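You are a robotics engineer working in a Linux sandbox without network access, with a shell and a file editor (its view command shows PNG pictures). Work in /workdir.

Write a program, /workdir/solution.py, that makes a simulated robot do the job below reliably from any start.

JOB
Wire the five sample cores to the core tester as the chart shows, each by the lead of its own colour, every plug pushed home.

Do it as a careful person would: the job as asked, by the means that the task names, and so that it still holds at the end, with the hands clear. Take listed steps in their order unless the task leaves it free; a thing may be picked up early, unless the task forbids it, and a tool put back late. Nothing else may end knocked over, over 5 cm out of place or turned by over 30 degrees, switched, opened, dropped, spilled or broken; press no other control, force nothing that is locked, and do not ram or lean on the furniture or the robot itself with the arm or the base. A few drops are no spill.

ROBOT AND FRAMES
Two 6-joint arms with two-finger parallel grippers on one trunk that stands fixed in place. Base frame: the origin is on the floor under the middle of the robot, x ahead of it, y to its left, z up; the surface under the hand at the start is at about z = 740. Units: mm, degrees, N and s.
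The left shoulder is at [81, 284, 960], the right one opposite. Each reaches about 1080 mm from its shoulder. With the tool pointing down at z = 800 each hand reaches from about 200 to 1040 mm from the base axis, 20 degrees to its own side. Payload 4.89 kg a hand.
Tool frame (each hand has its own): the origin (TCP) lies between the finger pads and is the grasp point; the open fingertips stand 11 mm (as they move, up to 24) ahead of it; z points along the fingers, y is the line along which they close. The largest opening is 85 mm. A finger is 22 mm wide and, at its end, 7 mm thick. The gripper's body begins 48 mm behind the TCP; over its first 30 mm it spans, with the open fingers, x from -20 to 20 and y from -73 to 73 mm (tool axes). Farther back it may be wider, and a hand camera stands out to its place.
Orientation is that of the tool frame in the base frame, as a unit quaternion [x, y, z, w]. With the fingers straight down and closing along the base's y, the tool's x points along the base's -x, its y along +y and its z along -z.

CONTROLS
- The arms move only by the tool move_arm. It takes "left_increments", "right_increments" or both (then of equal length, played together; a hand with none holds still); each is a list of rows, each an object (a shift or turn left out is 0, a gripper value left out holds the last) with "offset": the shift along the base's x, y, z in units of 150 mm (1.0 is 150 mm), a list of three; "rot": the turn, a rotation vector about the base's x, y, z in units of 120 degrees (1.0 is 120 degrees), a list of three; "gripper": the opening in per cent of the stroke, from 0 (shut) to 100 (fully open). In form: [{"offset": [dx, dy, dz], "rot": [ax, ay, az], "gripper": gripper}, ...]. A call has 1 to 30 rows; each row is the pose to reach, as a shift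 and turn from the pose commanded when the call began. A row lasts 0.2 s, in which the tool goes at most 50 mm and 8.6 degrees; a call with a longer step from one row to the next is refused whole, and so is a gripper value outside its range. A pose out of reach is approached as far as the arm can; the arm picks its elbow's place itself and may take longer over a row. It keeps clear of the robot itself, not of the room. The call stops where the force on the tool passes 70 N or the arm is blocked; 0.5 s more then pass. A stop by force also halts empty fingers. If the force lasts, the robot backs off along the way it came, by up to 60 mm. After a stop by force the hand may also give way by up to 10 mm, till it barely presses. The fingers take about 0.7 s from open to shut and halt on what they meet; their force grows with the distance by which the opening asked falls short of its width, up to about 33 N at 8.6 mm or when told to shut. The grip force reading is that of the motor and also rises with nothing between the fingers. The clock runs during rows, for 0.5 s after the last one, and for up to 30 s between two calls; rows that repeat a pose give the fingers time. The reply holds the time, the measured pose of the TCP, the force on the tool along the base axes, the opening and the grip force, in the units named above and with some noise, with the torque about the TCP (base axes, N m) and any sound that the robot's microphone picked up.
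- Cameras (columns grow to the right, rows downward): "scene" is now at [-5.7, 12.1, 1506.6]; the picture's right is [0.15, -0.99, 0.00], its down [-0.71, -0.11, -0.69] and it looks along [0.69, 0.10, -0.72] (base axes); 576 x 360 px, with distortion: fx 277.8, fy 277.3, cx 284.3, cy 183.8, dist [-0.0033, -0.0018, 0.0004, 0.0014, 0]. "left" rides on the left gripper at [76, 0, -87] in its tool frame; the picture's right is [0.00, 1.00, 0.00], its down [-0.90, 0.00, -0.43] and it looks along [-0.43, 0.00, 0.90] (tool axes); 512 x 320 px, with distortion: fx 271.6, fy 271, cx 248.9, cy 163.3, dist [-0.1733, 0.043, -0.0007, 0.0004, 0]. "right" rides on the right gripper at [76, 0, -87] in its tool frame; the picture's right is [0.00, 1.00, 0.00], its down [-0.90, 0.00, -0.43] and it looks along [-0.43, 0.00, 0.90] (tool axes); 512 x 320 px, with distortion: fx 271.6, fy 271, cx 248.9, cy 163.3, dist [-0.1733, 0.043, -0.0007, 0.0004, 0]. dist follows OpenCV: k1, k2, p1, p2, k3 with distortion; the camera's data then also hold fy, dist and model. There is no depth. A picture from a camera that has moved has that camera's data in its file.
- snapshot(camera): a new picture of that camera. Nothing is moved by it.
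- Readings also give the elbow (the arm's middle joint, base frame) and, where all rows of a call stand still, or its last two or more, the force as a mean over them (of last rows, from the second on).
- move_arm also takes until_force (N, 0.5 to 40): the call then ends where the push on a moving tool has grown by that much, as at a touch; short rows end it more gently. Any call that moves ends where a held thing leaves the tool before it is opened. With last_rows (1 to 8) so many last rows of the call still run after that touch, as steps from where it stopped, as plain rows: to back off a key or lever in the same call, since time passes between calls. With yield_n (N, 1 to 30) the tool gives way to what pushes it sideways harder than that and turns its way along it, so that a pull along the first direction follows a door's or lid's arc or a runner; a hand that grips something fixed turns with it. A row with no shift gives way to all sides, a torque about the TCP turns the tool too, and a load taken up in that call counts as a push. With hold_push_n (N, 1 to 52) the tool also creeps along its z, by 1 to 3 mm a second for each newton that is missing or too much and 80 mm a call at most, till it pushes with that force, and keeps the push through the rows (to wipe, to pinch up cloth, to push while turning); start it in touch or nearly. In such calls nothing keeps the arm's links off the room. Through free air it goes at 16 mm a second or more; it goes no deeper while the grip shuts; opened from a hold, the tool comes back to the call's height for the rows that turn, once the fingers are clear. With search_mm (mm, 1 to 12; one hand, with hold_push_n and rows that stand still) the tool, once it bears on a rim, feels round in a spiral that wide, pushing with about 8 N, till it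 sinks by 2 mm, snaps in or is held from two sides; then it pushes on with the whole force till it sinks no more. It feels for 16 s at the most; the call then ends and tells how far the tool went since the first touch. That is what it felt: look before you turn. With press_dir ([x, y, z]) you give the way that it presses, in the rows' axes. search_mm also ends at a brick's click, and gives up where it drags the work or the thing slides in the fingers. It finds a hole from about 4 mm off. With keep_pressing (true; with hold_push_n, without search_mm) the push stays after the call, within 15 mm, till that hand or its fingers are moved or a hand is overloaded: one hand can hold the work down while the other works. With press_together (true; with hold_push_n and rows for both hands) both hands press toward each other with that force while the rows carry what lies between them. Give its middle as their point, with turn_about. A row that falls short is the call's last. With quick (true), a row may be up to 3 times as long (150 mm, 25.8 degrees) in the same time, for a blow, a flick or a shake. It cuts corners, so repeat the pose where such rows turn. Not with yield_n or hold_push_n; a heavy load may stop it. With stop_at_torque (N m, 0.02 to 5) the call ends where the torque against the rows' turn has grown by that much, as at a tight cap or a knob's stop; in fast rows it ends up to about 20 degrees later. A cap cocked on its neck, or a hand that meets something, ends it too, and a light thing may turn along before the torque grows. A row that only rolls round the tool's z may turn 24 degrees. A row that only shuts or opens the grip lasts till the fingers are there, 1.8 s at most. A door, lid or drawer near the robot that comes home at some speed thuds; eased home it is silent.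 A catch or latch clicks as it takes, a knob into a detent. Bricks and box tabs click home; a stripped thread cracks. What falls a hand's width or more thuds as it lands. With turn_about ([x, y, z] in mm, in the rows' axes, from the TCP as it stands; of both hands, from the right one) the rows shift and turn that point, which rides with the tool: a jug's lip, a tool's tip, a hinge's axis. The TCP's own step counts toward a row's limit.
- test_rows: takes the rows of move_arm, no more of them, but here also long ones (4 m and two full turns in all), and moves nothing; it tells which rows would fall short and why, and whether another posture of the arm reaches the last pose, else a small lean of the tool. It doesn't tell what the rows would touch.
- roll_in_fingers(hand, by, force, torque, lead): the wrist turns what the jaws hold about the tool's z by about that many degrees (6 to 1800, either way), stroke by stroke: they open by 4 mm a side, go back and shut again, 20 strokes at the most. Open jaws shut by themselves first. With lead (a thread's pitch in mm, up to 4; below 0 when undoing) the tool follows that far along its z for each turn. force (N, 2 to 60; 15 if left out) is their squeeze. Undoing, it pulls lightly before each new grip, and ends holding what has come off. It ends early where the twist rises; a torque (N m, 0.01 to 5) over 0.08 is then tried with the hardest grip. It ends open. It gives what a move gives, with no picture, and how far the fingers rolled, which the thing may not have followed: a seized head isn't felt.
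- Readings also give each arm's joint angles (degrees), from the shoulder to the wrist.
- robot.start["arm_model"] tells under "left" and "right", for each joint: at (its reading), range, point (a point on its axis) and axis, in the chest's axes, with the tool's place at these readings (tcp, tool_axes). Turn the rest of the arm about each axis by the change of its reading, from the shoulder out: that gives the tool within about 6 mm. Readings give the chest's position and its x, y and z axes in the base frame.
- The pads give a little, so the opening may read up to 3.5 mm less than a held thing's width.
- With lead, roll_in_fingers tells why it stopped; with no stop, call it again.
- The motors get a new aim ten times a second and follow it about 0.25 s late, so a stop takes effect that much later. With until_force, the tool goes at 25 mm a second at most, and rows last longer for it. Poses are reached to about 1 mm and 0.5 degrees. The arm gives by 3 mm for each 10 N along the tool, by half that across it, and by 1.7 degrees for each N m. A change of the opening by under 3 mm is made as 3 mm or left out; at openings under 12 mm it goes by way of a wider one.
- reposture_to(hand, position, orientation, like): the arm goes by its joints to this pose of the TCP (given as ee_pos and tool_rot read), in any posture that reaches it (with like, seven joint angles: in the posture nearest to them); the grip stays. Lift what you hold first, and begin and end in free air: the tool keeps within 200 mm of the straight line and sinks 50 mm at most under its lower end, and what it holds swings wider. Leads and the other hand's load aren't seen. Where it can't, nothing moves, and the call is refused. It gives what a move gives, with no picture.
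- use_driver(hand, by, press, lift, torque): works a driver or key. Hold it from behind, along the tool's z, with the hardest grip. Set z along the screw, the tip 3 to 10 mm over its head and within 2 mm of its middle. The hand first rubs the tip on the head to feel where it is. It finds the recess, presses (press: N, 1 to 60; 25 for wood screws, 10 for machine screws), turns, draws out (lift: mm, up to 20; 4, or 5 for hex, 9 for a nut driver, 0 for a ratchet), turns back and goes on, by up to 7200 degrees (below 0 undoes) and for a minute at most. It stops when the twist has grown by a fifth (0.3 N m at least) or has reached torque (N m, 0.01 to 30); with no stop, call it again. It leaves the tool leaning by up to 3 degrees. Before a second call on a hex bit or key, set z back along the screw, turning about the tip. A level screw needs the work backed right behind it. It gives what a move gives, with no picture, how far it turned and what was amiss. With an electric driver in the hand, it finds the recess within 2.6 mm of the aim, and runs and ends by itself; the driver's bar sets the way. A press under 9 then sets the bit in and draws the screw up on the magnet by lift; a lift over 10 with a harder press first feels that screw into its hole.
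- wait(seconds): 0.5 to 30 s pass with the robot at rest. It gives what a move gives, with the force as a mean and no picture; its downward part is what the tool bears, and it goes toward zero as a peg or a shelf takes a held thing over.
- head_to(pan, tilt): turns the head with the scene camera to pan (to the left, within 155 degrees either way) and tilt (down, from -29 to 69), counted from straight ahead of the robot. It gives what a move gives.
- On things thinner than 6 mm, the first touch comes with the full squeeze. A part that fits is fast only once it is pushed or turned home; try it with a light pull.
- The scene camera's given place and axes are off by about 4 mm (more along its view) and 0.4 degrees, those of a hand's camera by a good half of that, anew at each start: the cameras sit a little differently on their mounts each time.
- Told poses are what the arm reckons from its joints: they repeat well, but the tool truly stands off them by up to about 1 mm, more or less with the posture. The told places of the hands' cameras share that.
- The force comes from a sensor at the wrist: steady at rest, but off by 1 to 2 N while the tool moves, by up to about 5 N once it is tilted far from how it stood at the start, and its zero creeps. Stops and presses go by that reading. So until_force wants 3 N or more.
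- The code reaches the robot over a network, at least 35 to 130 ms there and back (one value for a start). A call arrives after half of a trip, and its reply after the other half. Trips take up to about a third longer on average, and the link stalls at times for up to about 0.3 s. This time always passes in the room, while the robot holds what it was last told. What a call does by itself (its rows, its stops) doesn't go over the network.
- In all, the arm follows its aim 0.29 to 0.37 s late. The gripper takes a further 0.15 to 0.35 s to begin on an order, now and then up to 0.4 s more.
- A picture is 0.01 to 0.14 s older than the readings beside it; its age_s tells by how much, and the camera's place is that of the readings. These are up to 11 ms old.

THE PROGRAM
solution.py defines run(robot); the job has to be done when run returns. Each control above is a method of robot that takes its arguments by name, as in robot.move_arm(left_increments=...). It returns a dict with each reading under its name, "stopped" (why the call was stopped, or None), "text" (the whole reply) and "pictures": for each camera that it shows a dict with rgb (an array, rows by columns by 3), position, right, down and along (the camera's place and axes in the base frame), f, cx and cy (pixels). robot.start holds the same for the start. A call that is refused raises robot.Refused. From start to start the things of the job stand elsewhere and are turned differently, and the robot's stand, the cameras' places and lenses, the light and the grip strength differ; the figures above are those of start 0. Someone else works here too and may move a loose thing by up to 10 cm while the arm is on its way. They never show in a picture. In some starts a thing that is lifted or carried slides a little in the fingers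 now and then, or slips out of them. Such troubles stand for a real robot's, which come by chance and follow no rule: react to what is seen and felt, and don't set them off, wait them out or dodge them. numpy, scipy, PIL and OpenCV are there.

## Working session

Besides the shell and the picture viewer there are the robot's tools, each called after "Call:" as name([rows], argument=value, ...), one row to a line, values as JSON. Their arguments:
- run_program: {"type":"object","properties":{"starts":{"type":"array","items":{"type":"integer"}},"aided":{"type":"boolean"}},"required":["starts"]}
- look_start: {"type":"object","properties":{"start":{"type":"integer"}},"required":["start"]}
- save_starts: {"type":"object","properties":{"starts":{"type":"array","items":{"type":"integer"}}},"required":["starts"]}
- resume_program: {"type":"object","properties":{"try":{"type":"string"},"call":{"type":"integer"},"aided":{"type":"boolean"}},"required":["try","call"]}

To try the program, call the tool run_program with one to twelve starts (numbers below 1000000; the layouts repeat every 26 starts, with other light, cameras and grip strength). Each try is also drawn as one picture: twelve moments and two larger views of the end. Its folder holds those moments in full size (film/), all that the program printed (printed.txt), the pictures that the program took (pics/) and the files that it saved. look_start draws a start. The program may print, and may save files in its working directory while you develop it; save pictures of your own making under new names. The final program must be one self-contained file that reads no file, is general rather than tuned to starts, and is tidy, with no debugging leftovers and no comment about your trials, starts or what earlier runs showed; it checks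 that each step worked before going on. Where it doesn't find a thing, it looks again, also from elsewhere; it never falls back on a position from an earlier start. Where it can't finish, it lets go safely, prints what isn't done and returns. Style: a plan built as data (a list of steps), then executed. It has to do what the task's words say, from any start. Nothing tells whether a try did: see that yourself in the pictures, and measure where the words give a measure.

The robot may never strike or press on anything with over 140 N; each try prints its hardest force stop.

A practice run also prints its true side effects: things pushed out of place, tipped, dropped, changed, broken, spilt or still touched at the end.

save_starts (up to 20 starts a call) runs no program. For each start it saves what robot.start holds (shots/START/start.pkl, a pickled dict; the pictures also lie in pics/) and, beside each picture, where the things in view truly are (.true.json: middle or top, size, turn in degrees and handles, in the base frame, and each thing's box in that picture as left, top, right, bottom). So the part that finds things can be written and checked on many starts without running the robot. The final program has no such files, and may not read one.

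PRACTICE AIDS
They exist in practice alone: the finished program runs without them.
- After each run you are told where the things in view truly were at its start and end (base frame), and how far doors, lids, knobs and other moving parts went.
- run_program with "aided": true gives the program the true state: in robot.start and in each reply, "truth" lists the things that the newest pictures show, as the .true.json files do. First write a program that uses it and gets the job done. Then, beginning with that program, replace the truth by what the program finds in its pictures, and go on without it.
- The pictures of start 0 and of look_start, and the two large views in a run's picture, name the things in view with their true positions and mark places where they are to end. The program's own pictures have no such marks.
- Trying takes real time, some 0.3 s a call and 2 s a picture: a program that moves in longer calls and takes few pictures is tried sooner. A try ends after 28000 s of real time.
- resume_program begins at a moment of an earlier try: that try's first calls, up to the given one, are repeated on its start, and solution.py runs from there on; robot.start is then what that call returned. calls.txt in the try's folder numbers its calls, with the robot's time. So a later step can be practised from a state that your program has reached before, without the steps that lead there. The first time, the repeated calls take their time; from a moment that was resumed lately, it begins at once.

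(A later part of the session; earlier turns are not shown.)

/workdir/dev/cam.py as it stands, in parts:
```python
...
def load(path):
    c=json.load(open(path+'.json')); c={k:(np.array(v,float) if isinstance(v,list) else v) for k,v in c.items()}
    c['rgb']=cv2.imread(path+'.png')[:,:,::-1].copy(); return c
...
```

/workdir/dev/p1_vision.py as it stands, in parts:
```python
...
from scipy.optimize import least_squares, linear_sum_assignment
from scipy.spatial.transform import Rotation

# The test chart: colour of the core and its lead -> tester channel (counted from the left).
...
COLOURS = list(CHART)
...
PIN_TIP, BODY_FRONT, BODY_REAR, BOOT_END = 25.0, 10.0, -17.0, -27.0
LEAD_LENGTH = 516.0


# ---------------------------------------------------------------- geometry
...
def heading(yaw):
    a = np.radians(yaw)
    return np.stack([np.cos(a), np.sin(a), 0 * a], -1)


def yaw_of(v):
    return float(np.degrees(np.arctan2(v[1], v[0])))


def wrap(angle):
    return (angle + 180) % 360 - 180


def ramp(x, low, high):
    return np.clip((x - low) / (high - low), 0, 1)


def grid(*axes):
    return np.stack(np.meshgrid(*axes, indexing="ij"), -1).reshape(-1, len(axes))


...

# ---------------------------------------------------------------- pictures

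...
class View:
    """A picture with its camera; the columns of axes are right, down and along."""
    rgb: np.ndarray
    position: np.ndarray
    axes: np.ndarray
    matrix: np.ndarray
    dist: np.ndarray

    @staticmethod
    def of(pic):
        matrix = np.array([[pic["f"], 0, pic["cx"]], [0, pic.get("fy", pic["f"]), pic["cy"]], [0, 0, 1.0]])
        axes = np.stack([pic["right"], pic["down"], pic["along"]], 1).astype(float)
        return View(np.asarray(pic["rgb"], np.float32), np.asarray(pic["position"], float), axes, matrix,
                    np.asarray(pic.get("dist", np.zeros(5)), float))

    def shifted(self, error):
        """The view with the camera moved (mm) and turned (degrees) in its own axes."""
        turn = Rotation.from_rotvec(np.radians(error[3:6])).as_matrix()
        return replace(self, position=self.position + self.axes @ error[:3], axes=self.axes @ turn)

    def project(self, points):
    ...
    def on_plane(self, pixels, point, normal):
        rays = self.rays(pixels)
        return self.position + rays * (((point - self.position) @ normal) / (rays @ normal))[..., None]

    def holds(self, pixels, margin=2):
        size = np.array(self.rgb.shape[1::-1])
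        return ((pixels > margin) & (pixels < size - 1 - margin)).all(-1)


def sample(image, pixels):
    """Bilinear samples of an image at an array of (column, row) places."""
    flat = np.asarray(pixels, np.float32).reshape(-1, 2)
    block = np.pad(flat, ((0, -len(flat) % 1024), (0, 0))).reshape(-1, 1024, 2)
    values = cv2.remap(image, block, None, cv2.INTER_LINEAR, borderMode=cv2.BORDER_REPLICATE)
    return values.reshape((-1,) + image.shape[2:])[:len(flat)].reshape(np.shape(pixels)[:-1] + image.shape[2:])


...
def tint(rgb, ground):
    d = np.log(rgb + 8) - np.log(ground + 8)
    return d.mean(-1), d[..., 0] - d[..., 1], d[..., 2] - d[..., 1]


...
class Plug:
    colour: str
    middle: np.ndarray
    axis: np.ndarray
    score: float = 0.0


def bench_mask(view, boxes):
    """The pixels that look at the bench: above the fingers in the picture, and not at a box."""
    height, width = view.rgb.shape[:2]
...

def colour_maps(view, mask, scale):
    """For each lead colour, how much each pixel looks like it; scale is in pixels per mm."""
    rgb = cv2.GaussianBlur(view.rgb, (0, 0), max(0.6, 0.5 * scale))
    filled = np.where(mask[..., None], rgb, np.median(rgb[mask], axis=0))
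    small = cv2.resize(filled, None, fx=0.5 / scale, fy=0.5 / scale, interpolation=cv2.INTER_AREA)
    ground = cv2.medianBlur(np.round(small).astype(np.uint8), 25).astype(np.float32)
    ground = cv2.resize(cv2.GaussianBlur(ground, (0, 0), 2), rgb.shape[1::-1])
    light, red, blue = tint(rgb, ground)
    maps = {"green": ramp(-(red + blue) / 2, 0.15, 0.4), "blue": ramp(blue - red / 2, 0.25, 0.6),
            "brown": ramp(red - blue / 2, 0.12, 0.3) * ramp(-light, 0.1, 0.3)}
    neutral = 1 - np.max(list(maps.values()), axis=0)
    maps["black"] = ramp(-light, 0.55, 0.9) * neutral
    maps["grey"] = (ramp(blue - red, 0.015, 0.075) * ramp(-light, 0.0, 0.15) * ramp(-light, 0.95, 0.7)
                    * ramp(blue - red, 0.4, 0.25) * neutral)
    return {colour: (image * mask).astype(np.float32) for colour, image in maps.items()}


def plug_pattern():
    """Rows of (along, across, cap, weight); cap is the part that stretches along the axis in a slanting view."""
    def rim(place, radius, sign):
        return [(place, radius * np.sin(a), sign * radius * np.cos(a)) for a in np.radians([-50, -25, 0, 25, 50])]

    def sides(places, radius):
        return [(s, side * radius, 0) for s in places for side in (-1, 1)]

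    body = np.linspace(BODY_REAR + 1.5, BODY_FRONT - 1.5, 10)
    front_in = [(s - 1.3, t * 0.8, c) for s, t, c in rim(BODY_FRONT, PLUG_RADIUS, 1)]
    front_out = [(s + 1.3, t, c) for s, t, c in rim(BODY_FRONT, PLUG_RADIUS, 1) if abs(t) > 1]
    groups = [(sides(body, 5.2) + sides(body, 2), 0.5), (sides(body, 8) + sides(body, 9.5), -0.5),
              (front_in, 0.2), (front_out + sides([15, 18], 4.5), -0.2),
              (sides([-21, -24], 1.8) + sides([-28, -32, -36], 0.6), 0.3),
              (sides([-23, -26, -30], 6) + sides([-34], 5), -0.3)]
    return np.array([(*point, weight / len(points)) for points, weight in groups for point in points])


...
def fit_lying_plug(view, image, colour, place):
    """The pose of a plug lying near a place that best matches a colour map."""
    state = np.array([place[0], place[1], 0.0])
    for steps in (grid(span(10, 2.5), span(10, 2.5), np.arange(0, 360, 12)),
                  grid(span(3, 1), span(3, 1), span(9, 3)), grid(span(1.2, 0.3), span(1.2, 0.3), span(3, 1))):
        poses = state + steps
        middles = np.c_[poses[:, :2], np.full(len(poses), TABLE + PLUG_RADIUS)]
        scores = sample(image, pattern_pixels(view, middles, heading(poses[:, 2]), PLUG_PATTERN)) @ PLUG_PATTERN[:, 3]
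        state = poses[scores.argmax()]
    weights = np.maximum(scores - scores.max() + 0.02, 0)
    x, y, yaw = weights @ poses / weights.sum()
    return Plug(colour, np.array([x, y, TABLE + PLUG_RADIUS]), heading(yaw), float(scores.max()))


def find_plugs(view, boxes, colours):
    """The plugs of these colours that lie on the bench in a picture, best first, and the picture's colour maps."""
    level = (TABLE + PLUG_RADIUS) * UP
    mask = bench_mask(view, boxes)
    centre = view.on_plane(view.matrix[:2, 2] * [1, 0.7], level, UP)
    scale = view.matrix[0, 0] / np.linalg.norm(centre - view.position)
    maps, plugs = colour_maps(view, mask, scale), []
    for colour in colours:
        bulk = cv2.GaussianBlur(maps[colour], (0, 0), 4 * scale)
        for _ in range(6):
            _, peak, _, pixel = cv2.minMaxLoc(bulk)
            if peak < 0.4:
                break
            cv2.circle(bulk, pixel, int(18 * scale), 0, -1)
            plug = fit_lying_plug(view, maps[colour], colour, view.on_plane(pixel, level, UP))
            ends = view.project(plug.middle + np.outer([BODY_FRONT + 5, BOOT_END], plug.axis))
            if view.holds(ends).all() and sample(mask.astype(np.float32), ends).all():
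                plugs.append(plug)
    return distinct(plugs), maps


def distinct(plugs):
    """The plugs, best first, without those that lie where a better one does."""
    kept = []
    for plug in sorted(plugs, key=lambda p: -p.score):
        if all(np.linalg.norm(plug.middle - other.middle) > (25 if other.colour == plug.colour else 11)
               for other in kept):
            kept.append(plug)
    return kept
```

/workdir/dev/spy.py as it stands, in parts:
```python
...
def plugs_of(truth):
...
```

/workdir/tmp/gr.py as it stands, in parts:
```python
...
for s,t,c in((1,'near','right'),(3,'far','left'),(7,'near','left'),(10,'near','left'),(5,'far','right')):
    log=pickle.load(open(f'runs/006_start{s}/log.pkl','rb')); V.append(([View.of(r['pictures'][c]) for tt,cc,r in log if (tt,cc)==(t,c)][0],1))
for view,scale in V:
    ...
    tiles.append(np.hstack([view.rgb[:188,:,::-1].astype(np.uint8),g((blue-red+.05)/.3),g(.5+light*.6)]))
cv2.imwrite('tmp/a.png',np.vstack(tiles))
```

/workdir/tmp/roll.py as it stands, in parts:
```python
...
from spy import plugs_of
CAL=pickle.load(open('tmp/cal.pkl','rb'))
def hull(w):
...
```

```bash
cd /workdir; mkdir -p dev/parts; cp dev/p1_vision.py dev/parts/1_vision.py; cp dev/p2_motion.py dev/parts/3_motion.py
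python - <<'E'
import re
p='/workdir/dev/parts/1_vision.py'; s=open(p).read()
a=s.index('def colour_maps'); b=s.index('def plug_pattern')
s=s[:a]+'''def colour_maps(view, mask, scale):
    """For each lead colour, how much each pixel of a white-balanced view looks like it; scale is in pixels per mm."""
    rgb = cv2.GaussianBlur(view.rgb, (0, 0), max(0.6, 0.5 * scale))
    filled = np.where(mask[..., None], rgb, np.median(rgb[mask], axis=0))
    small = cv2.resize(filled, None, fx=0.5 / scale, fy=0.5 / scale, interpolation=cv2.INTER_AREA)
    ground = cv2.medianBlur(np.round(small).astype(np.uint8), 25).astype(np.float32)
    ground = cv2.resize(cv2.GaussianBlur(ground, (0, 0), 2), rgb.shape[1::-1])
    light, red, blue = tint(rgb, ground.mean(2, keepdims=True))
    on_floor = np.log((ground[..., 0] + 8) / (ground[..., 2] + 8)) > 0.13
    maps = {"green": ramp(-(red + blue) / 2, 0.15, 0.4), "blue": ramp(blue - red / 2, 0.25, 0.6),
            "brown": ramp(red - blue / 2, 0.12, 0.3) * ramp(-light, 0.1, 0.3) * ~on_floor}
    neutral = 1 - np.max(list(maps.values()), axis=0)
    maps["black"] = ramp(-light, 0.55, 0.9) * neutral * ~on_floor
    maps["grey"] = ramp(blue - red, 0.04, 0.11) * ramp(blue - red, 0.4, 0.25) * ramp(-light, 0.95, 0.7) * neutral
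    return {colour: (image * mask).astype(np.float32) for colour, image in maps.items()}


'''+s[b:]
open(p,'w').write(s)
E
cat > dev/load.py <<'E'
import glob
SRC=''.join(open(f).read() for f in sorted(glob.glob('/workdir/dev/parts/*.py')))
exec(compile(SRC,'/workdir/dev/built.py','exec'))
open('/workdir/dev/built.py','w').write(SRC)
np.set_printoptions(precision=1,suppress=True,linewidth=200)
E
cat > tmp/t.py <<'E'
import sys,pickle,time; sys.path.insert(0,'dev')
from load import *; from spy import plugs_of
import p1_vision
CAL=pickle.load(open('tmp/cal.pkl','rb'))
for s in range(12):
    log=pickle.load(open(f'runs/006_start{s}/log.pkl','rb')); err,boxes,truth=CAL[s]
    white={}; good=[];bad=[]; t0=time.time()
    for t,c,r in log:
        if t not in('over','near','far'): continue
        v=View.of(r['pictures'][c]).shifted(err[c])
        if c not in white: w=np.median(v.rgb[bench_mask(v,boxes.values())],axis=0); white[c]=w/w.mean()
        v=replace(v,rgb=v.rgb/white[c]); T=plugs_of(r['truth'])
        pl,maps=find_plugs(v,boxes.values(),COLOURS)
        for p in pl:
            m=[q for q in T if q[0]==p.colour and np.linalg.norm(q[1]-p.middle)<8 and abs(wrap(q[2]-yaw_of(p.axis)))<20]
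            (good if m else bad).append((round(p.score,2),p.colour,t,c))
    print(s,len(good),sorted(good)[:3],'BAD',sorted(bad)[-3:],'%.1f'%(time.time()-t0))
print([(t,c,r['pictures'][c]['position']) for t,c,r in log])
E
python tmp/t.py
```

```text
0 22 [(0.81, 'grey', 'over', 'right'), (0.86, 'blue', 'near', 'left'), (0.87, 'black', 'over', 'left')] BAD [(0.51, 'brown', 'far', 'left'), (0.51, 'green', 'near', 'left'), (0.53, 'grey', 'over', 'left')] 2.1
1 18 [(0.74, 'brown', 'over', 'left'), (0.76, 'green', 'over', 'left'), (0.77, 'green', 'over', 'left')] BAD [(0.62, 'black', 'far', 'left'), (0.63, 'black', 'over', 'left'), (0.64, 'black', 'over', 'left')] 2.2
2 20 [(0.79, 'grey', 'over', 'left'), (0.8, 'black', 'over', 'right'), (0.81, 'brown', 'over', 'left')] BAD [(0.4, 'green', 'over', 'left'), (0.62, 'black', 'over', 'left'), (0.63, 'black', 'over', 'left')] 1.9
3 22 [(0.48, 'blue', 'near', 'right'), (0.55, 'brown', 'over', 'left'), (0.71, 'brown', 'over', 'left')] BAD [(0.52, 'grey', 'far', 'right'), (0.58, 'grey', 'over', 'right'), (0.63, 'grey', 'far', 'right')] 1.9
4 19 [(0.73, 'brown', 'over', 'left'), (0.75, 'black', 'far', 'left'), (0.81, 'grey', 'over', 'left')] BAD [(0.53, 'black', 'near', 'right'), (0.53, 'black', 'over', 'left'), (0.54, 'grey', 'over', 'left')] 2.4
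5 20 [(0.65, 'brown', 'near', 'right'), (0.79, 'grey', 'over', 'left'), (0.79, 'grey', 'over', 'right')] BAD [(0.56, 'grey', 'over', 'left'), (0.58, 'green', 'far', 'right'), (0.59, 'grey', 'over', 'left')] 2.5
6 21 [(0.7, 'brown', 'far', 'right'), (0.8, 'grey', 'over', 'right'), (0.85, 'black', 'over', 'right')] BAD [(0.34, 'blue', 'over', 'left'), (0.39, 'black', 'far', 'left'), (0.39, 'grey', 'over', 'right')] 1.8
7 18 [(0.65, 'black', 'over', 'right'), (0.73, 'grey', 'over', 'right'), (0.82, 'black', 'far', 'right')] BAD [(0.62, 'grey', 'over', 'right'), (0.68, 'grey', 'over', 'left'), (0.69, 'black', 'far', 'left')] 2.0
8 25 [(0.75, 'grey', 'over', 'right'), (0.78, 'brown', 'over', 'left'), (0.79, 'black', 'over', 'left')] BAD [(0.48, 'green', 'over', 'left'), (0.48, 'green', 'over', 'left'), (0.51, 'blue', 'near', 'left')] 2.7
9 20 [(0.66, 'brown', 'over', 'left'), (0.69, 'brown', 'over', 'right'), (0.8, 'brown', 'near', 'right')] BAD [(0.61, 'grey', 'near', 'left'), (0.79, 'black', 'over', 'right'), (0.89, 'grey', 'over', 'right')] 2.7
10 20 [(0.76, 'brown', 'over', 'left'), (0.76, 'grey', 'over', 'right'), (0.79, 'brown', 'over', 'right')] BAD [(0.57, 'grey', 'over', 'right'), (0.66, 'black', 'far', 'left'), (0.68, 'black', 'far', 'left')] 2.1
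11 20 [(0.7, 'black', 'over', 'right'), (0.74, 'brown', 'near', 'left'), (0.77, 'brown', 'over', 'right')] BAD [(0.46, 'green', 'far', 'left'), (0.47, 'green', 'near', 'left'), (0.47, 'grey', 'near', 'right')] 1.7
[('over', 'left', array([ 667.7,  299.5, 1137.9])), ('over', 'right', array([ 667.6, -221.3, 1135.9])), ('near', 'left', array([ 628.2,  299.9, 1027.9])), ('near', 'right', array([ 627.2, -221.3, 1026.3])), ('far', 'left', array([ 737.3,  299.9, 1027.8])), ('far', 'right', array([ 737.3, -221.1, 1026.7])), ('box', 'left', array([635.2, 190.6, 938.2])), ('box', 'right', array([ 634. , -110.3,  936.8])), ('shut', 'left', array([635.3, 190.6, 938.2])), ('shut', 'right', array([ 634.1, -110.3,  936.8]))]
```

```bash
cd /workdir; cat > tmp/t2.py <<'E'
import sys,pickle,time; sys.path.insert(0,'dev')
from load import *; from spy import plugs_of
CAL=pickle.load(open('tmp/cal.pkl','rb')); ims=[]
for s,tag,cam in((9,'over','right'),(10,'far','left'),(7,'far','left'),(3,'far','right')):
    log=pickle.load(open(f'runs/006_start{s}/log.pkl','rb')); err,boxes,truth=CAL[s]; white={}
    for t,c,r in log:
        if t not in('over','near','far'): continue
        v=View.of(r['pictures'][c]).shifted(err[c])
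        if c not in white: w=np.median(v.rgb[bench_mask(v,boxes.values())],axis=0); white[c]=w/w.mean()
        v=replace(v,rgb=v.rgb/white[c])
        if (t,c)!=(tag,cam): continue
        pl,maps=find_plugs(v,boxes.values(),COLOURS)
        im=np.clip(v.rgb[:200,:,::-1],0,255).astype(np.uint8).copy()
        for p in pl:
            if p.score>.55: q=v.project(p.middle).astype(int); cv2.putText(im,'%s %.2f'%(p.colour[:3],p.score),(q[0]-20,q[1]-8),0,.33,(0,0,255),1)
        m=(np.stack([maps['grey'],maps['black'],maps['brown']],-1)[:200]*255).astype(np.uint8)
        ims.append(np.hstack([im,m]))
cv2.imwrite('tmp/a.png',cv2.resize(np.vstack(ims),None,fx=1.5,fy=1.5))
E
python tmp/t2.py
```

```text
(no output)
```

View /workdir/tmp/a.png

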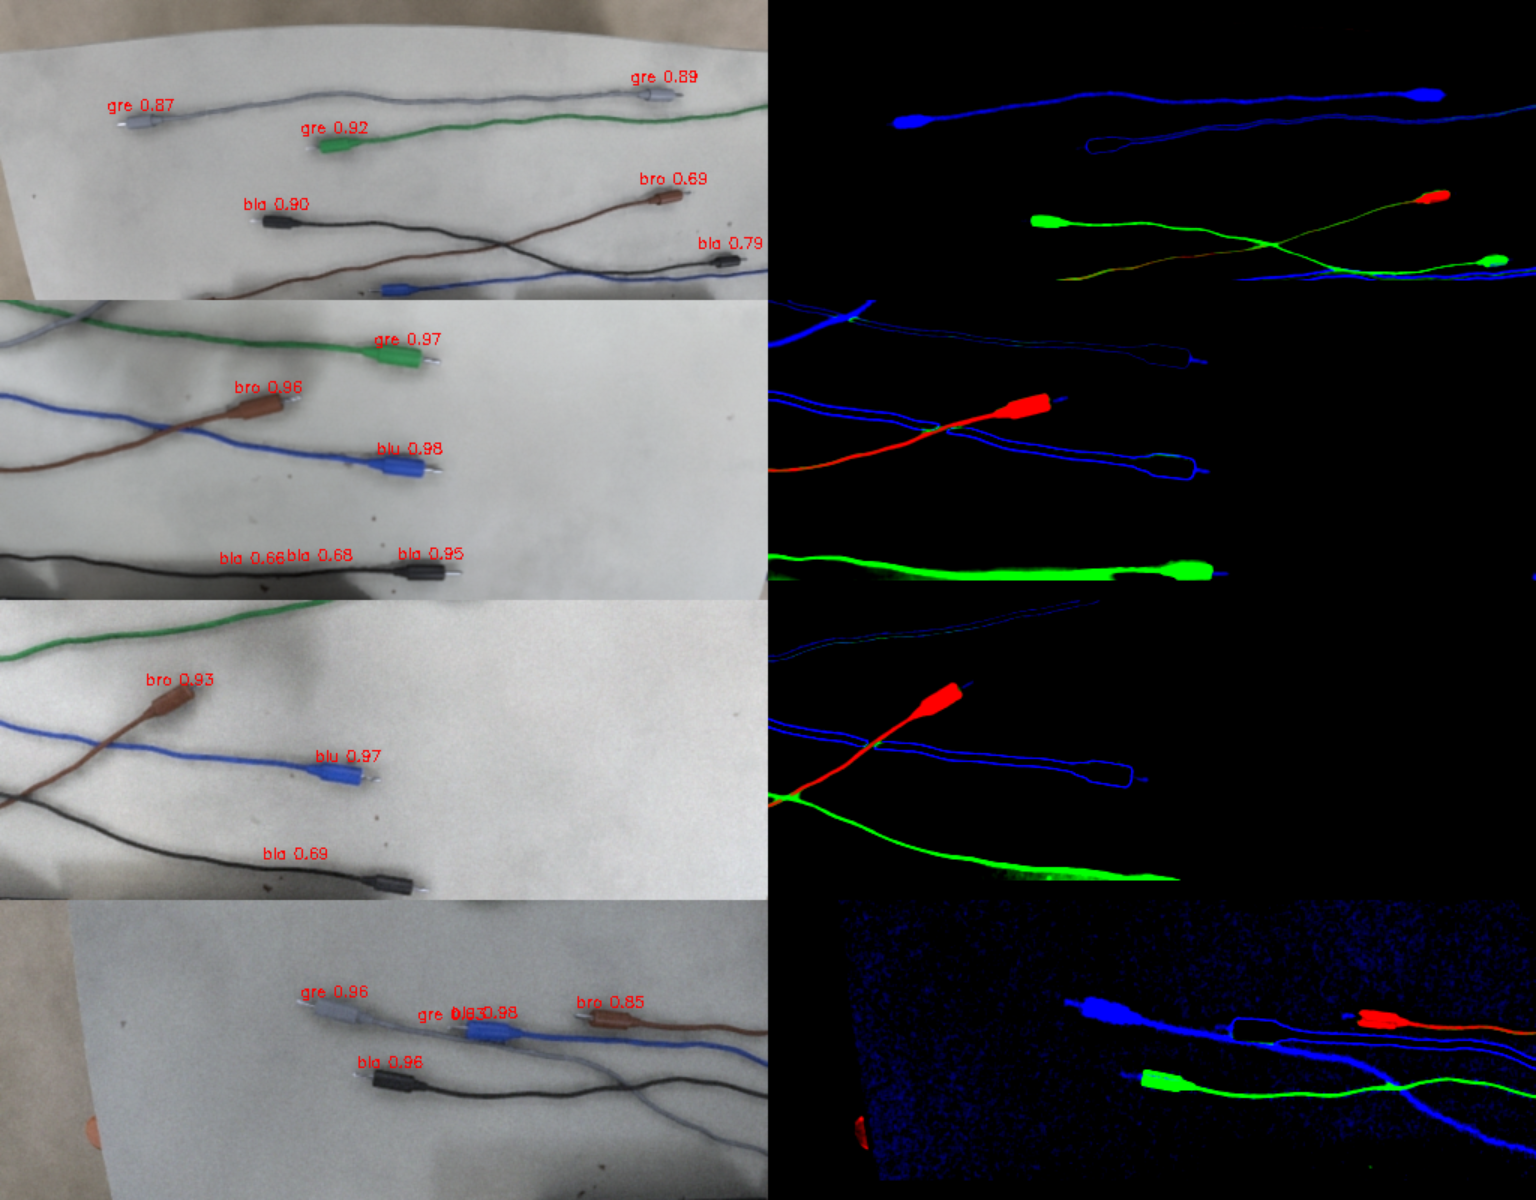

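```bash
cd /workdir; python - <<'E'
p='/workdir/dev/parts/1_vision.py'; s=open(p).read()
a=s.index('def colour_maps'); b=s.index('def plug_pattern')
s=s[:a]+'''def colour_maps(view, mask, scale):
    """For each lead colour, how much each pixel of a white-balanced view looks like it; scale is in pixels per mm."""
    rgb = cv2.GaussianBlur(view.rgb, (0, 0), max(0.6, 0.5 * scale))
    filled = np.where(mask[..., None], rgb, np.median(rgb[mask], axis=0))
    small = cv2.resize(filled, None, fx=0.5 / scale, fy=0.5 / scale, interpolation=cv2.INTER_AREA)
    ground = cv2.medianBlur(np.round(small).astype(np.uint8), 25).astype(np.float32)
    ground = cv2.resize(cv2.GaussianBlur(ground, (0, 0), 2), rgb.shape[1::-1])
    on_bench = np.log((ground[..., 0] + 8) / (ground[..., 2] + 8)) < 0.13
    window = np.ones((int(10 * scale) * 2 + 1,) * 2, np.uint8)
    shade = cv2.erode(np.where(mask, cv2.dilate(rgb.mean(2) * mask, window), np.float32(255)), window)
    light, red, blue = tint(rgb, np.minimum(ground.mean(2), shade)[..., None])
    maps = {"green": ramp(-(red + blue) / 2, 0.15, 0.4), "blue": ramp(blue - red / 2, 0.25, 0.6),
            "brown": ramp(red - blue / 2, 0.12, 0.3) * ramp(-light, 0.1, 0.3) * on_bench}
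    neutral = 1 - np.max(list(maps.values()), axis=0)
    fringe = cv2.dilate(np.maximum(maps["blue"], maps["green"]), np.ones((3, 3), np.uint8))
    maps["black"] = ramp(-light, 0.5, 0.85) * neutral * on_bench
    maps["grey"] = ramp(blue - red, 0.04, 0.11) * ramp(blue - red, 0.4, 0.25) * ramp(-light, 0.95, 0.7) * (1 - fringe)
    return {colour: (image * mask).astype(np.float32) for colour, image in maps.items()}


'''+s[b:]
s=s.replace('''from scipy.spatial.transform import Rotation
''','''from scipy.sparse import coo_matrix
from scipy.sparse.csgraph import dijkstra
from scipy.spatial.distance import cdist
from scipy.spatial.transform import Rotation
''')
s=s.replace('''    """The plugs of these colours that lie on the bench in a picture, best first, and the picture's colour maps."""''','''    """The plugs of these colours that lie on the bench in a picture, best first."""''')
s=s.replace('''def find_plugs(view, boxes, colours):''','''class Sight:
    """A picture of the bench, sorted by lead colour."""

    def __init__(self, view, boxes):
        centre = view.on_plane(view.matrix[:2, 2] * [1, 0.7], LYING * UP, UP)
        self.view, self.scale = view, view.matrix[0, 0] / np.linalg.norm(centre - view.position)
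        self.mask = bench_mask(view, boxes)
        self.maps = colour_maps(view, self.mask, self.scale)

    def shows(self, points):
        pixels = self.view.project(points)
        return self.view.holds(pixels) & (sample(self.mask.astype(np.float32), pixels) > 0.9)

    def likeness(self, colour, points):
        return sample(self.maps[colour], self.view.project(points))

    def plugs(self, colour):
        """The plugs of a colour that lie on the bench, best first."""
        bulk, found = cv2.GaussianBlur(self.maps[colour], (0, 0), 4 * self.scale), []
        for _ in range(6):
            _, peak, _, pixel = cv2.minMaxLoc(bulk)
            if peak < 0.4:
                break
            cv2.circle(bulk, pixel, int(18 * self.scale), 0, -1)
            plug = fit_lying_plug(self.view, self.maps[colour], colour, self.view.on_plane(pixel, LYING * UP, UP))
            if plug.score > 0.55 and self.shows(plug.at([BODY_FRONT + 5, BOOT_END])).all():
                found.append(plug)
        return distinct(found)
#CUT''')
a=s.index('#CUT'); b=s.index('def distinct'); s=s[:a]+'\n\n'+s[b:]
s=s.replace("LEAD_LENGTH = 516.0\n","LEAD_LENGTH = 516.0\nLYING = TABLE + PLUG_RADIUS\n").replace("np.full(len(poses), TABLE + PLUG_RADIUS)","np.full(len(poses), LYING)").replace("np.array([x, y, TABLE + PLUG_RADIUS])","np.array([x, y, LYING])")
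s=s.replace('''    score: float = 0.0
''','''    score: float = 0.0

    def at(self, along):
        return self.middle + np.multiply.outer(along, self.axis)
''')
s+='''

class Survey:
    """What lies on the bench, as maps seen from above and as plugs and cables."""
    CELL = 2.0

    def __init__(self, sights, front, loose_ends):
        """front is the middle of the boxes' faces; loose_ends tells for each colour how many plugs to look for."""
        self.corner = front * [1, 1, 0] + [-330, -620, TABLE + CABLE_RADIUS]
        self.cells = self.corner + self.CELL * grid(np.arange(200), np.arange(620), [0]).reshape(200, 620, 3)
        nearness = np.array([s.shows(self.cells) / np.linalg.norm(self.cells - s.view.position, axis=-1)
                             for s in sights])
        self.maps = {colour: np.take_along_axis(np.array([s.likeness(colour, self.cells) for s in sights]),
                                                nearness.argmax(0)[None], 0)[0] * nearness.any(0)
                     for colour in COLOURS}
        plugs = distinct([plug for colour in COLOURS if loose_ends[colour] for s in sights for plug in s.plugs(colour)])
        self.plugs = {colour: [p for p in plugs if p.colour == colour and p.score > 0.62][:loose_ends[colour]]
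                      for colour in COLOURS}
        self.cables = {colour: self.trace(*pair) for colour, pair in self.plugs.items() if len(pair) == 2}

    def index(self, points):
        steps = np.round((points - self.corner)[..., :2] / self.CELL).astype(int)
        return tuple(np.moveaxis(np.clip(steps, 0, np.array(self.cells.shape[:2]) - 1), -1, 0))

    def trace(self, first, second):
        """The points of the cable between two plugs: the way that keeps best to their colour."""
        toll = (1 + 15 * (1 - self.maps[first.colour]) ** 2).ravel()
        ids = np.arange(toll.size).reshape(self.cells.shape[:2])
        links = [(ids[1:], ids[:-1], 1), (ids[:, 1:], ids[:, :-1], 1),
                 (ids[1:, 1:], ids[:-1, :-1], 1.41), (ids[1:, :-1], ids[:-1, 1:], 1.41)]
        a, b, length = np.hstack([[a.ravel(), b.ravel(), np.full(a.size, length)] for a, b, length in links])
        a, b = a.astype(int), b.astype(int)
        start, end = (ids[self.index(plug.at(BOOT_END))] for plug in (first, second))
        graph = coo_matrix((length * (toll[a] + toll[b]), (a, b)), (toll.size, toll.size))
        before = dijkstra(graph, directed=False, indices=start, return_predecessors=True)[1]
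        way = [end]
        while way[-1] != start:
            way.append(before[way[-1]])
        return self.cells.reshape(-1, 3)[way]

    def lies_on(self, upper, lower):
        """How sure it is, from 0 to 1, that one cable crosses over another: the lower one shows a gap there."""
        if upper not in self.cables or lower not in self.cables:
            return 0.0
        near = cdist(self.cables[upper], self.cables[lower]) < 3
        if not near.any():
            return 0.0
        gaps = [(1 - self.maps[colour][self.index(self.cables[colour][near.any(axis)])]).max()
                for colour, axis in ((upper, 1), (lower, 0))]
        return float(ramp(gaps[1] - gaps[0], -0.3, 0.3))
'''
open(p,'w').write(s)
E
cat > tmp/t.py <<'E'
import sys,pickle,time; sys.path.insert(0,'dev')
from load import *; from spy import plugs_of
CAL=pickle.load(open('tmp/cal.pkl','rb')); ims=[]
BGR={'brown':(20,70,150),'black':(0,0,0),'grey':(170,150,150),'blue':(255,60,0),'green':(0,170,0)}
for s in range(12):
    log=pickle.load(open(f'runs/006_start{s}/log.pkl','rb')); err,boxes,truth=CAL[s]
    white={}; t0=time.time(); S=[]
    for t,c,r in log:
        if t not in('near','far'): continue
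        v=View.of(r['pictures'][c]).shifted(err[c])
        if c not in white: w=np.median(v.rgb[bench_mask(v,boxes.values())],axis=0); white[c]=w/w.mean()
        S.append(Sight(replace(v,rgb=v.rgb/white[c]),boxes.values())); T=plugs_of(r['truth'])
    sv=Survey(S,np.mean([b.middle for b in boxes.values()],axis=0),{c:2 for c in COLOURS})
    print(s,{c:[round(p.score,2) for p in P] for c,P in sv.plugs.items()},[(a,b,round(sv.lies_on(a,b),1)) for a in COLOURS for b in COLOURS if a!=b and sv.lies_on(a,b)>=.5],'%.1f'%(time.time()-t0))
    im=np.full(sv.cells.shape,235.)
    for c in COLOURS: im=im*(1-sv.maps[c][...,None])+sv.maps[c][...,None]*BGR[c]
    im=cv2.resize(im.astype(np.uint8),None,fx=1.5,fy=1.5)
    for c,w in sv.cables.items():
        i,j=sv.index(w[::4]); im[(i*1.5).astype(int),(j*1.5).astype(int)]=(0,0,255)
    ims.append(im[::-1,::-1][20:])
cv2.imwrite('tmp/a.png',np.vstack([np.hstack(ims[i:i+2]) for i in range(0,12,2)]))
E
python tmp/t.py
```

```text
0 {'brown': [0.96], 'black': [0.97, 0.92], 'grey': [0.97, 0.95], 'blue': [0.99, 0.99], 'green': [0.99, 0.97]} [('black', 'blue', 1.0)] 1.2
1 {'brown': [0.97, 0.92], 'black': [], 'grey': [0.93, 0.89], 'blue': [0.93, 0.92], 'green': [0.96, 0.86]} [('green', 'blue', 1.0)] 0.9
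2 {'brown': [0.97, 0.95], 'black': [0.92, 0.9], 'grey': [0.96, 0.95], 'blue': [0.96], 'green': [0.97, 0.95]} [] 1.1
3 {'brown': [0.9, 0.79], 'black': [0.93, 0.92], 'grey': [0.94], 'blue': [0.99, 0.97], 'green': [0.98, 0.98]} [] 1.1
4 {'brown': [0.98, 0.91], 'black': [0.91, 0.7], 'grey': [0.96, 0.95], 'blue': [0.97, 0.95], 'green': [0.97, 0.97]} [('black', 'brown', 1.0), ('black', 'blue', 1.0), ('green', 'grey', 1.0)] 1.5
5 {'brown': [0.99, 0.95], 'black': [0.91, 0.83], 'grey': [0.94, 0.93], 'blue': [1.0, 0.98], 'green': [0.95]} [('brown', 'blue', 1.0), ('grey', 'blue', 1.0)] 1.8
6 {'brown': [0.71], 'black': [0.99, 0.95], 'grey': [0.94, 0.91], 'blue': [0.99, 0.98], 'green': [0.99, 0.98]} [('black', 'blue', 1.0)] 1.2
7 {'brown': [0.93], 'black': [0.64], 'grey': [0.94, 0.86], 'blue': [0.97, 0.97], 'green': [0.98, 0.97]} [('green', 'blue', 1.0)] 1.1
8 {'brown': [0.96, 0.89], 'black': [0.92, 0.81], 'grey': [0.87, 0.87], 'blue': [0.99], 'green': [0.99, 0.99]} [('brown', 'green', 1.0)] 1.8
9 {'brown': [0.82], 'black': [0.97, 0.93], 'grey': [0.93, 0.88], 'blue': [0.98], 'green': [0.99, 0.98]} [] 1.7
10 {'brown': [0.97, 0.96], 'black': [], 'grey': [0.95, 0.88], 'blue': [0.99, 0.98], 'green': [0.97, 0.97]} [('brown', 'blue', 1.0), ('grey', 'green', 1.0)] 1.4
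11 {'brown': [0.95, 0.95], 'black': [0.78], 'grey': [0.94, 0.91], 'blue': [0.94], 'green': [0.99, 0.97]} [] 1.3
```

View /workdir/tmp/a.png

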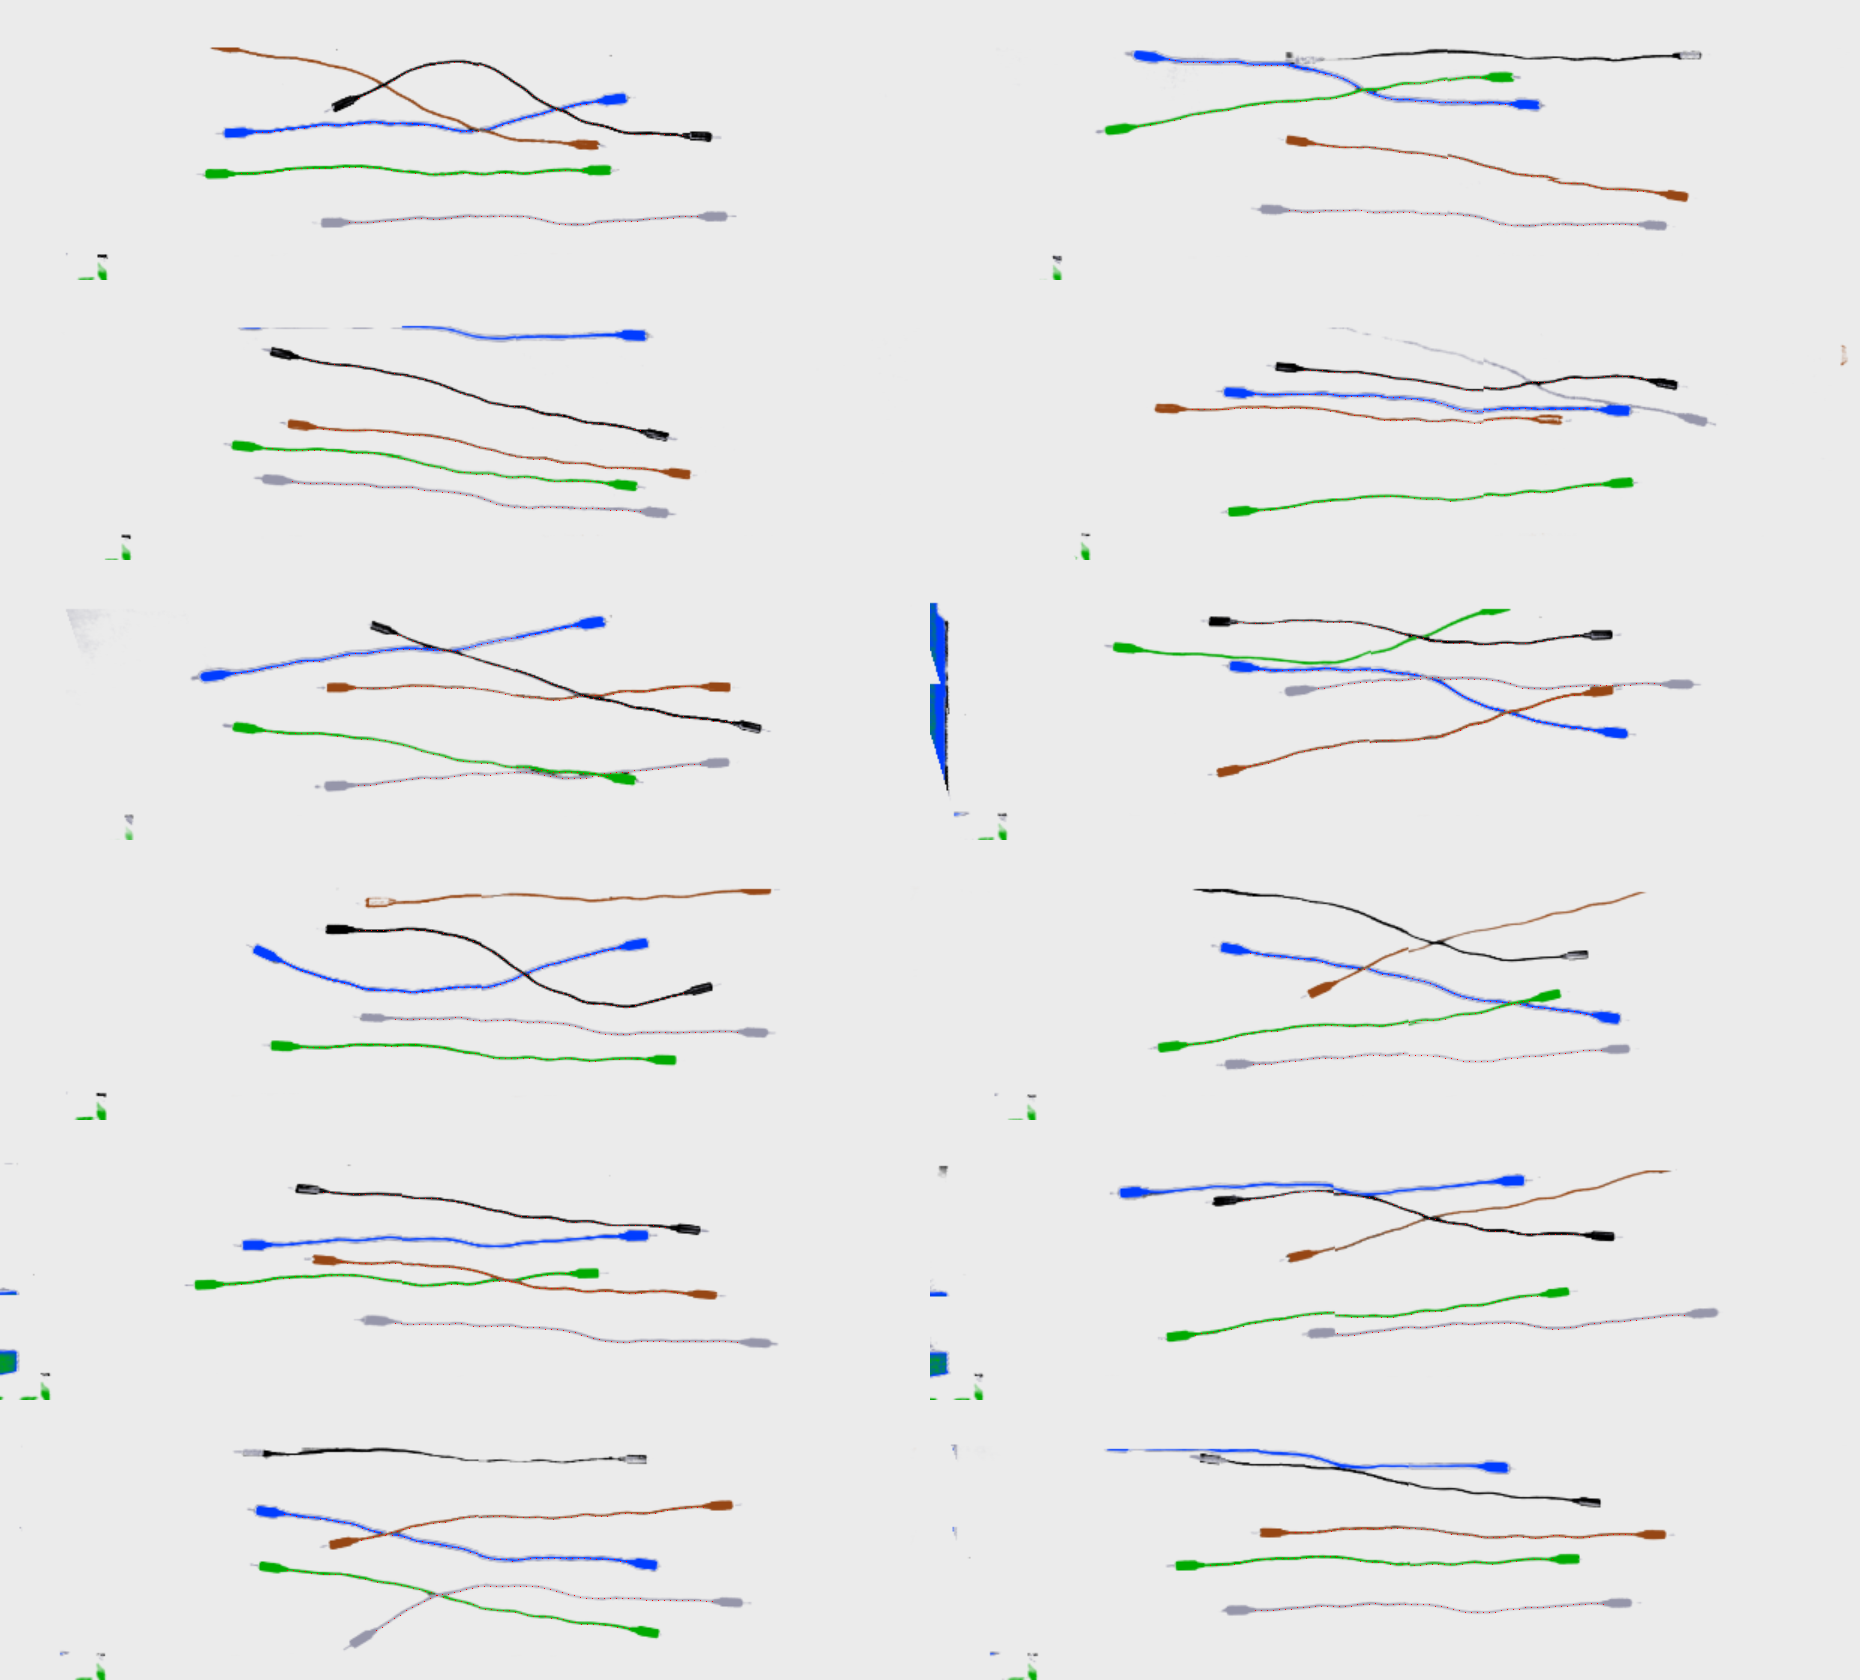

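```bash
cd /workdir; cat > tmp/t2.py <<'E'
import sys,pickle,time; sys.path.insert(0,'dev')
from load import *; from spy import plugs_of
np.set_printoptions(precision=2)
CAL=pickle.load(open('tmp/cal.pkl','rb')); R={c:[] for c in COLOURS}
for s in range(12):
    log=pickle.load(open(f'runs/006_start{s}/log.pkl','rb')); err,boxes,truth=CAL[s]; white={}
    for t,c,r in log:
        if t not in('near','far'): continue
        v=View.of(r['pictures'][c]).shifted(err[c])
        if c not in white: w=np.median(v.rgb[bench_mask(v,boxes.values())],axis=0); white[c]=w/w.mean()
        v=replace(v,rgb=v.rgb/white[c]); S=Sight(v,boxes.values()); mask=S.mask; scale=S.scale
        rgb = cv2.GaussianBlur(v.rgb, (0, 0), max(0.6, 0.5 * scale))
        filled = np.where(mask[..., None], rgb, np.median(rgb[mask], axis=0))
        small = cv2.resize(filled, None, fx=0.5 / scale, fy=0.5 / scale, interpolation=cv2.INTER_AREA)
        ground = cv2.medianBlur(np.round(small).astype(np.uint8), 25).astype(np.float32)
        ground = cv2.resize(cv2.GaussianBlur(ground, (0, 0), 2), rgb.shape[1::-1]).mean(2)
        G=[ground]
        for k in (10,18):
            window = np.ones((int(k * scale) * 2 + 1,) * 2, np.uint8)
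            G.append(cv2.erode(np.where(mask, cv2.dilate(rgb.mean(2) * mask, window), np.float32(255)), window))
        for col,P,yaw,tilt in plugs_of(r['truth']):
            pts=P+grid(np.linspace(-13,5,7),[-3,-1.5,0,1.5,3])@np.array([heading(yaw),heading(yaw+90)])
            if not S.shows(pts).all(): continue
            uv=v.project(pts); x=sample(rgb,uv)
            L=[tint(x,sample(g.astype(np.float32),uv)[:,None]) for g in G]
            R[col].append([np.median(l[0]) for l in L]+[np.percentile(L[0][0],90),np.median(L[0][1]),np.median(L[0][2]),np.median(L[0][2]-L[0][1])])
for c in COLOURS:
    print(c,len(R[c])); print(np.percentile(R[c],[0,10,50,90,100],axis=0))
E
python tmp/t2.py
```

```text
brown 28
[[-0.83 -0.77 -0.87 -0.75  0.29 -0.19 -0.58]
 [-0.76 -0.68 -0.83 -0.71  0.31 -0.18 -0.56]
 [-0.67 -0.55 -0.76 -0.59  0.35 -0.16 -0.51]
 [-0.5  -0.35 -0.64 -0.37  0.38 -0.11 -0.42]
 [-0.4  -0.12 -0.21 -0.34  0.39 -0.09 -0.4 ]]
black 26
[[-1.2  -1.04 -1.21 -1.12 -0.02  0.03  0.04]
 [-1.16 -1.   -1.17 -1.06 -0.01  0.05  0.05]
 [-1.04 -0.9  -1.07 -0.89 -0.01  0.06  0.07]
 [-0.94 -0.53 -0.93 -0.45  0.    0.07  0.09]
 [-0.84 -0.24 -0.79 -0.23  0.02  0.08  0.11]]
grey 28
[[-0.33 -0.21 -0.39 -0.22 -0.05  0.07  0.1 ]
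 [-0.24 -0.13 -0.34 -0.2  -0.05  0.09  0.12]
 [-0.19 -0.1  -0.26 -0.14 -0.04  0.1   0.14]
 [-0.13 -0.05 -0.21 -0.08 -0.03  0.11  0.16]
 [-0.05 -0.05 -0.15 -0.02 -0.02  0.12  0.17]]
blue 25
[[-0.74 -0.52 -0.68 -0.69 -0.48  0.59  0.89]
 [-0.59 -0.51 -0.65 -0.55 -0.46  0.64  0.96]
 [-0.52 -0.36 -0.58 -0.41 -0.41  0.71  1.12]
 [-0.43 -0.23 -0.46 -0.34 -0.32  0.74  1.2 ]
 [-0.42 -0.16 -0.33 -0.28 -0.28  0.74  1.2 ]]
green 34
[[-0.7  -0.61 -0.81 -0.65 -0.86 -0.49  0.16]
 [-0.66 -0.54 -0.75 -0.6  -0.83 -0.47  0.29]
 [-0.58 -0.45 -0.67 -0.46 -0.77 -0.44  0.32]
 [-0.43 -0.34 -0.54 -0.26 -0.69 -0.39  0.36]
 [-0.26 -0.2  -0.3  -0.1  -0.48 -0.32  0.39]]
```

```bash
cd /workdir; python - <<'E'
p='/workdir/dev/parts/1_vision.py'; s=open(p).read()
a=s.index('def colour_maps'); b=s.index('def plug_pattern')
s=s[:a]+'''def colour_maps(view, mask, scale):
    """For each lead colour, how much each pixel of a white-balanced view looks like it; scale is in pixels per mm."""
    rgb = cv2.GaussianBlur(view.rgb, (0, 0), max(0.6, 0.5 * scale))
    window = np.ones((int(18 * scale) * 2 + 1,) * 2, np.uint8)
    ground = cv2.erode(np.where(mask, cv2.dilate(rgb.mean(2) * mask, window), np.float32(255)), window)
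    light, red, blue = tint(rgb, ground[..., None])
    on_bench = cv2.blur(((red - blue > 0.12) & mask).astype(np.float32), window.shape) < 0.55
    maps = {"green": ramp(-(red + blue) / 2, 0.15, 0.4), "blue": ramp(blue - red / 2, 0.25, 0.6),
            "brown": ramp(red - blue / 2, 0.12, 0.3) * ramp(-light, 0.05, 0.25) * on_bench}
    neutral = 1 - np.max(list(maps.values()), axis=0)
    fringe = cv2.dilate(np.maximum(maps["blue"], maps["green"]), np.ones((3, 3), np.uint8))
    maps["black"] = ramp(-light, 0.55, 0.85) * neutral * on_bench
    maps["grey"] = ramp(blue - red, 0.04, 0.11) * ramp(blue - red, 0.4, 0.25) * ramp(-light, 0.8, 0.6) * (1 - fringe)
    return {colour: (image * mask).astype(np.float32) for colour, image in maps.items()}


'''+s[b:]
open(p,'w').write(s)
E
python tmp/t.py
```

```text
0 {'brown': [0.96], 'black': [1.0, 0.96], 'grey': [0.96, 0.95], 'blue': [0.99, 0.99], 'green': [0.99, 0.97]} [('black', 'blue', 1.0)] 1.6
1 {'brown': [0.97, 0.92], 'black': [0.96, 0.79], 'grey': [0.93, 0.89], 'blue': [0.93, 0.92], 'green': [0.96, 0.86]} [('green', 'blue', 1.0)] 1.3
2 {'brown': [0.97, 0.95], 'black': [0.98, 0.97], 'grey': [0.96, 0.95], 'blue': [0.96], 'green': [0.97, 0.95]} [] 1.3
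3 {'brown': [0.9, 0.88], 'black': [0.99, 0.98], 'grey': [0.94], 'blue': [0.99, 0.97], 'green': [0.98, 0.98]} [] 1.1
4 {'brown': [0.98, 0.91], 'black': [1.0, 0.83], 'grey': [0.96, 0.95], 'blue': [0.97, 0.95], 'green': [0.97, 0.97]} [('black', 'brown', 1.0), ('black', 'blue', 1.0), ('green', 'grey', 1.0)] 1.6
5 {'brown': [0.99, 0.95], 'black': [0.98, 0.89], 'grey': [0.93, 0.89], 'blue': [1.0, 0.98], 'green': [0.95]} [('brown', 'blue', 1.0), ('grey', 'blue', 1.0)] 1.5
6 {'brown': [0.88, 0.71], 'black': [1.0, 0.99], 'grey': [0.94, 0.91], 'blue': [0.99, 0.98], 'green': [0.99, 0.98]} [('black', 'blue', 1.0)] 1.2
7 {'brown': [0.93], 'black': [0.94, 0.64], 'grey': [0.94, 0.86], 'blue': [0.97, 0.97], 'green': [0.98, 0.97]} [('green', 'blue', 1.0)] 1.4
8 {'brown': [0.96, 0.89], 'black': [0.99, 0.93], 'grey': [0.87, 0.85], 'blue': [0.99], 'green': [0.99, 0.99]} [('brown', 'green', 1.0)] 2.0
9 {'brown': [0.82], 'black': [0.99, 0.94], 'grey': [0.91, 0.87], 'blue': [0.98], 'green': [0.99, 0.98]} [] 1.9
10 {'brown': [0.97, 0.96], 'black': [0.96, 0.75], 'grey': [0.94, 0.88], 'blue': [0.99, 0.98], 'green': [0.97, 0.97]} [('brown', 'blue', 1.0), ('grey', 'green', 1.0)] 1.7
11 {'brown': [0.95, 0.95], 'black': [0.96, 0.8], 'grey': [0.94, 0.91], 'blue': [0.94], 'green': [0.99, 0.97]} [] 1.5
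```

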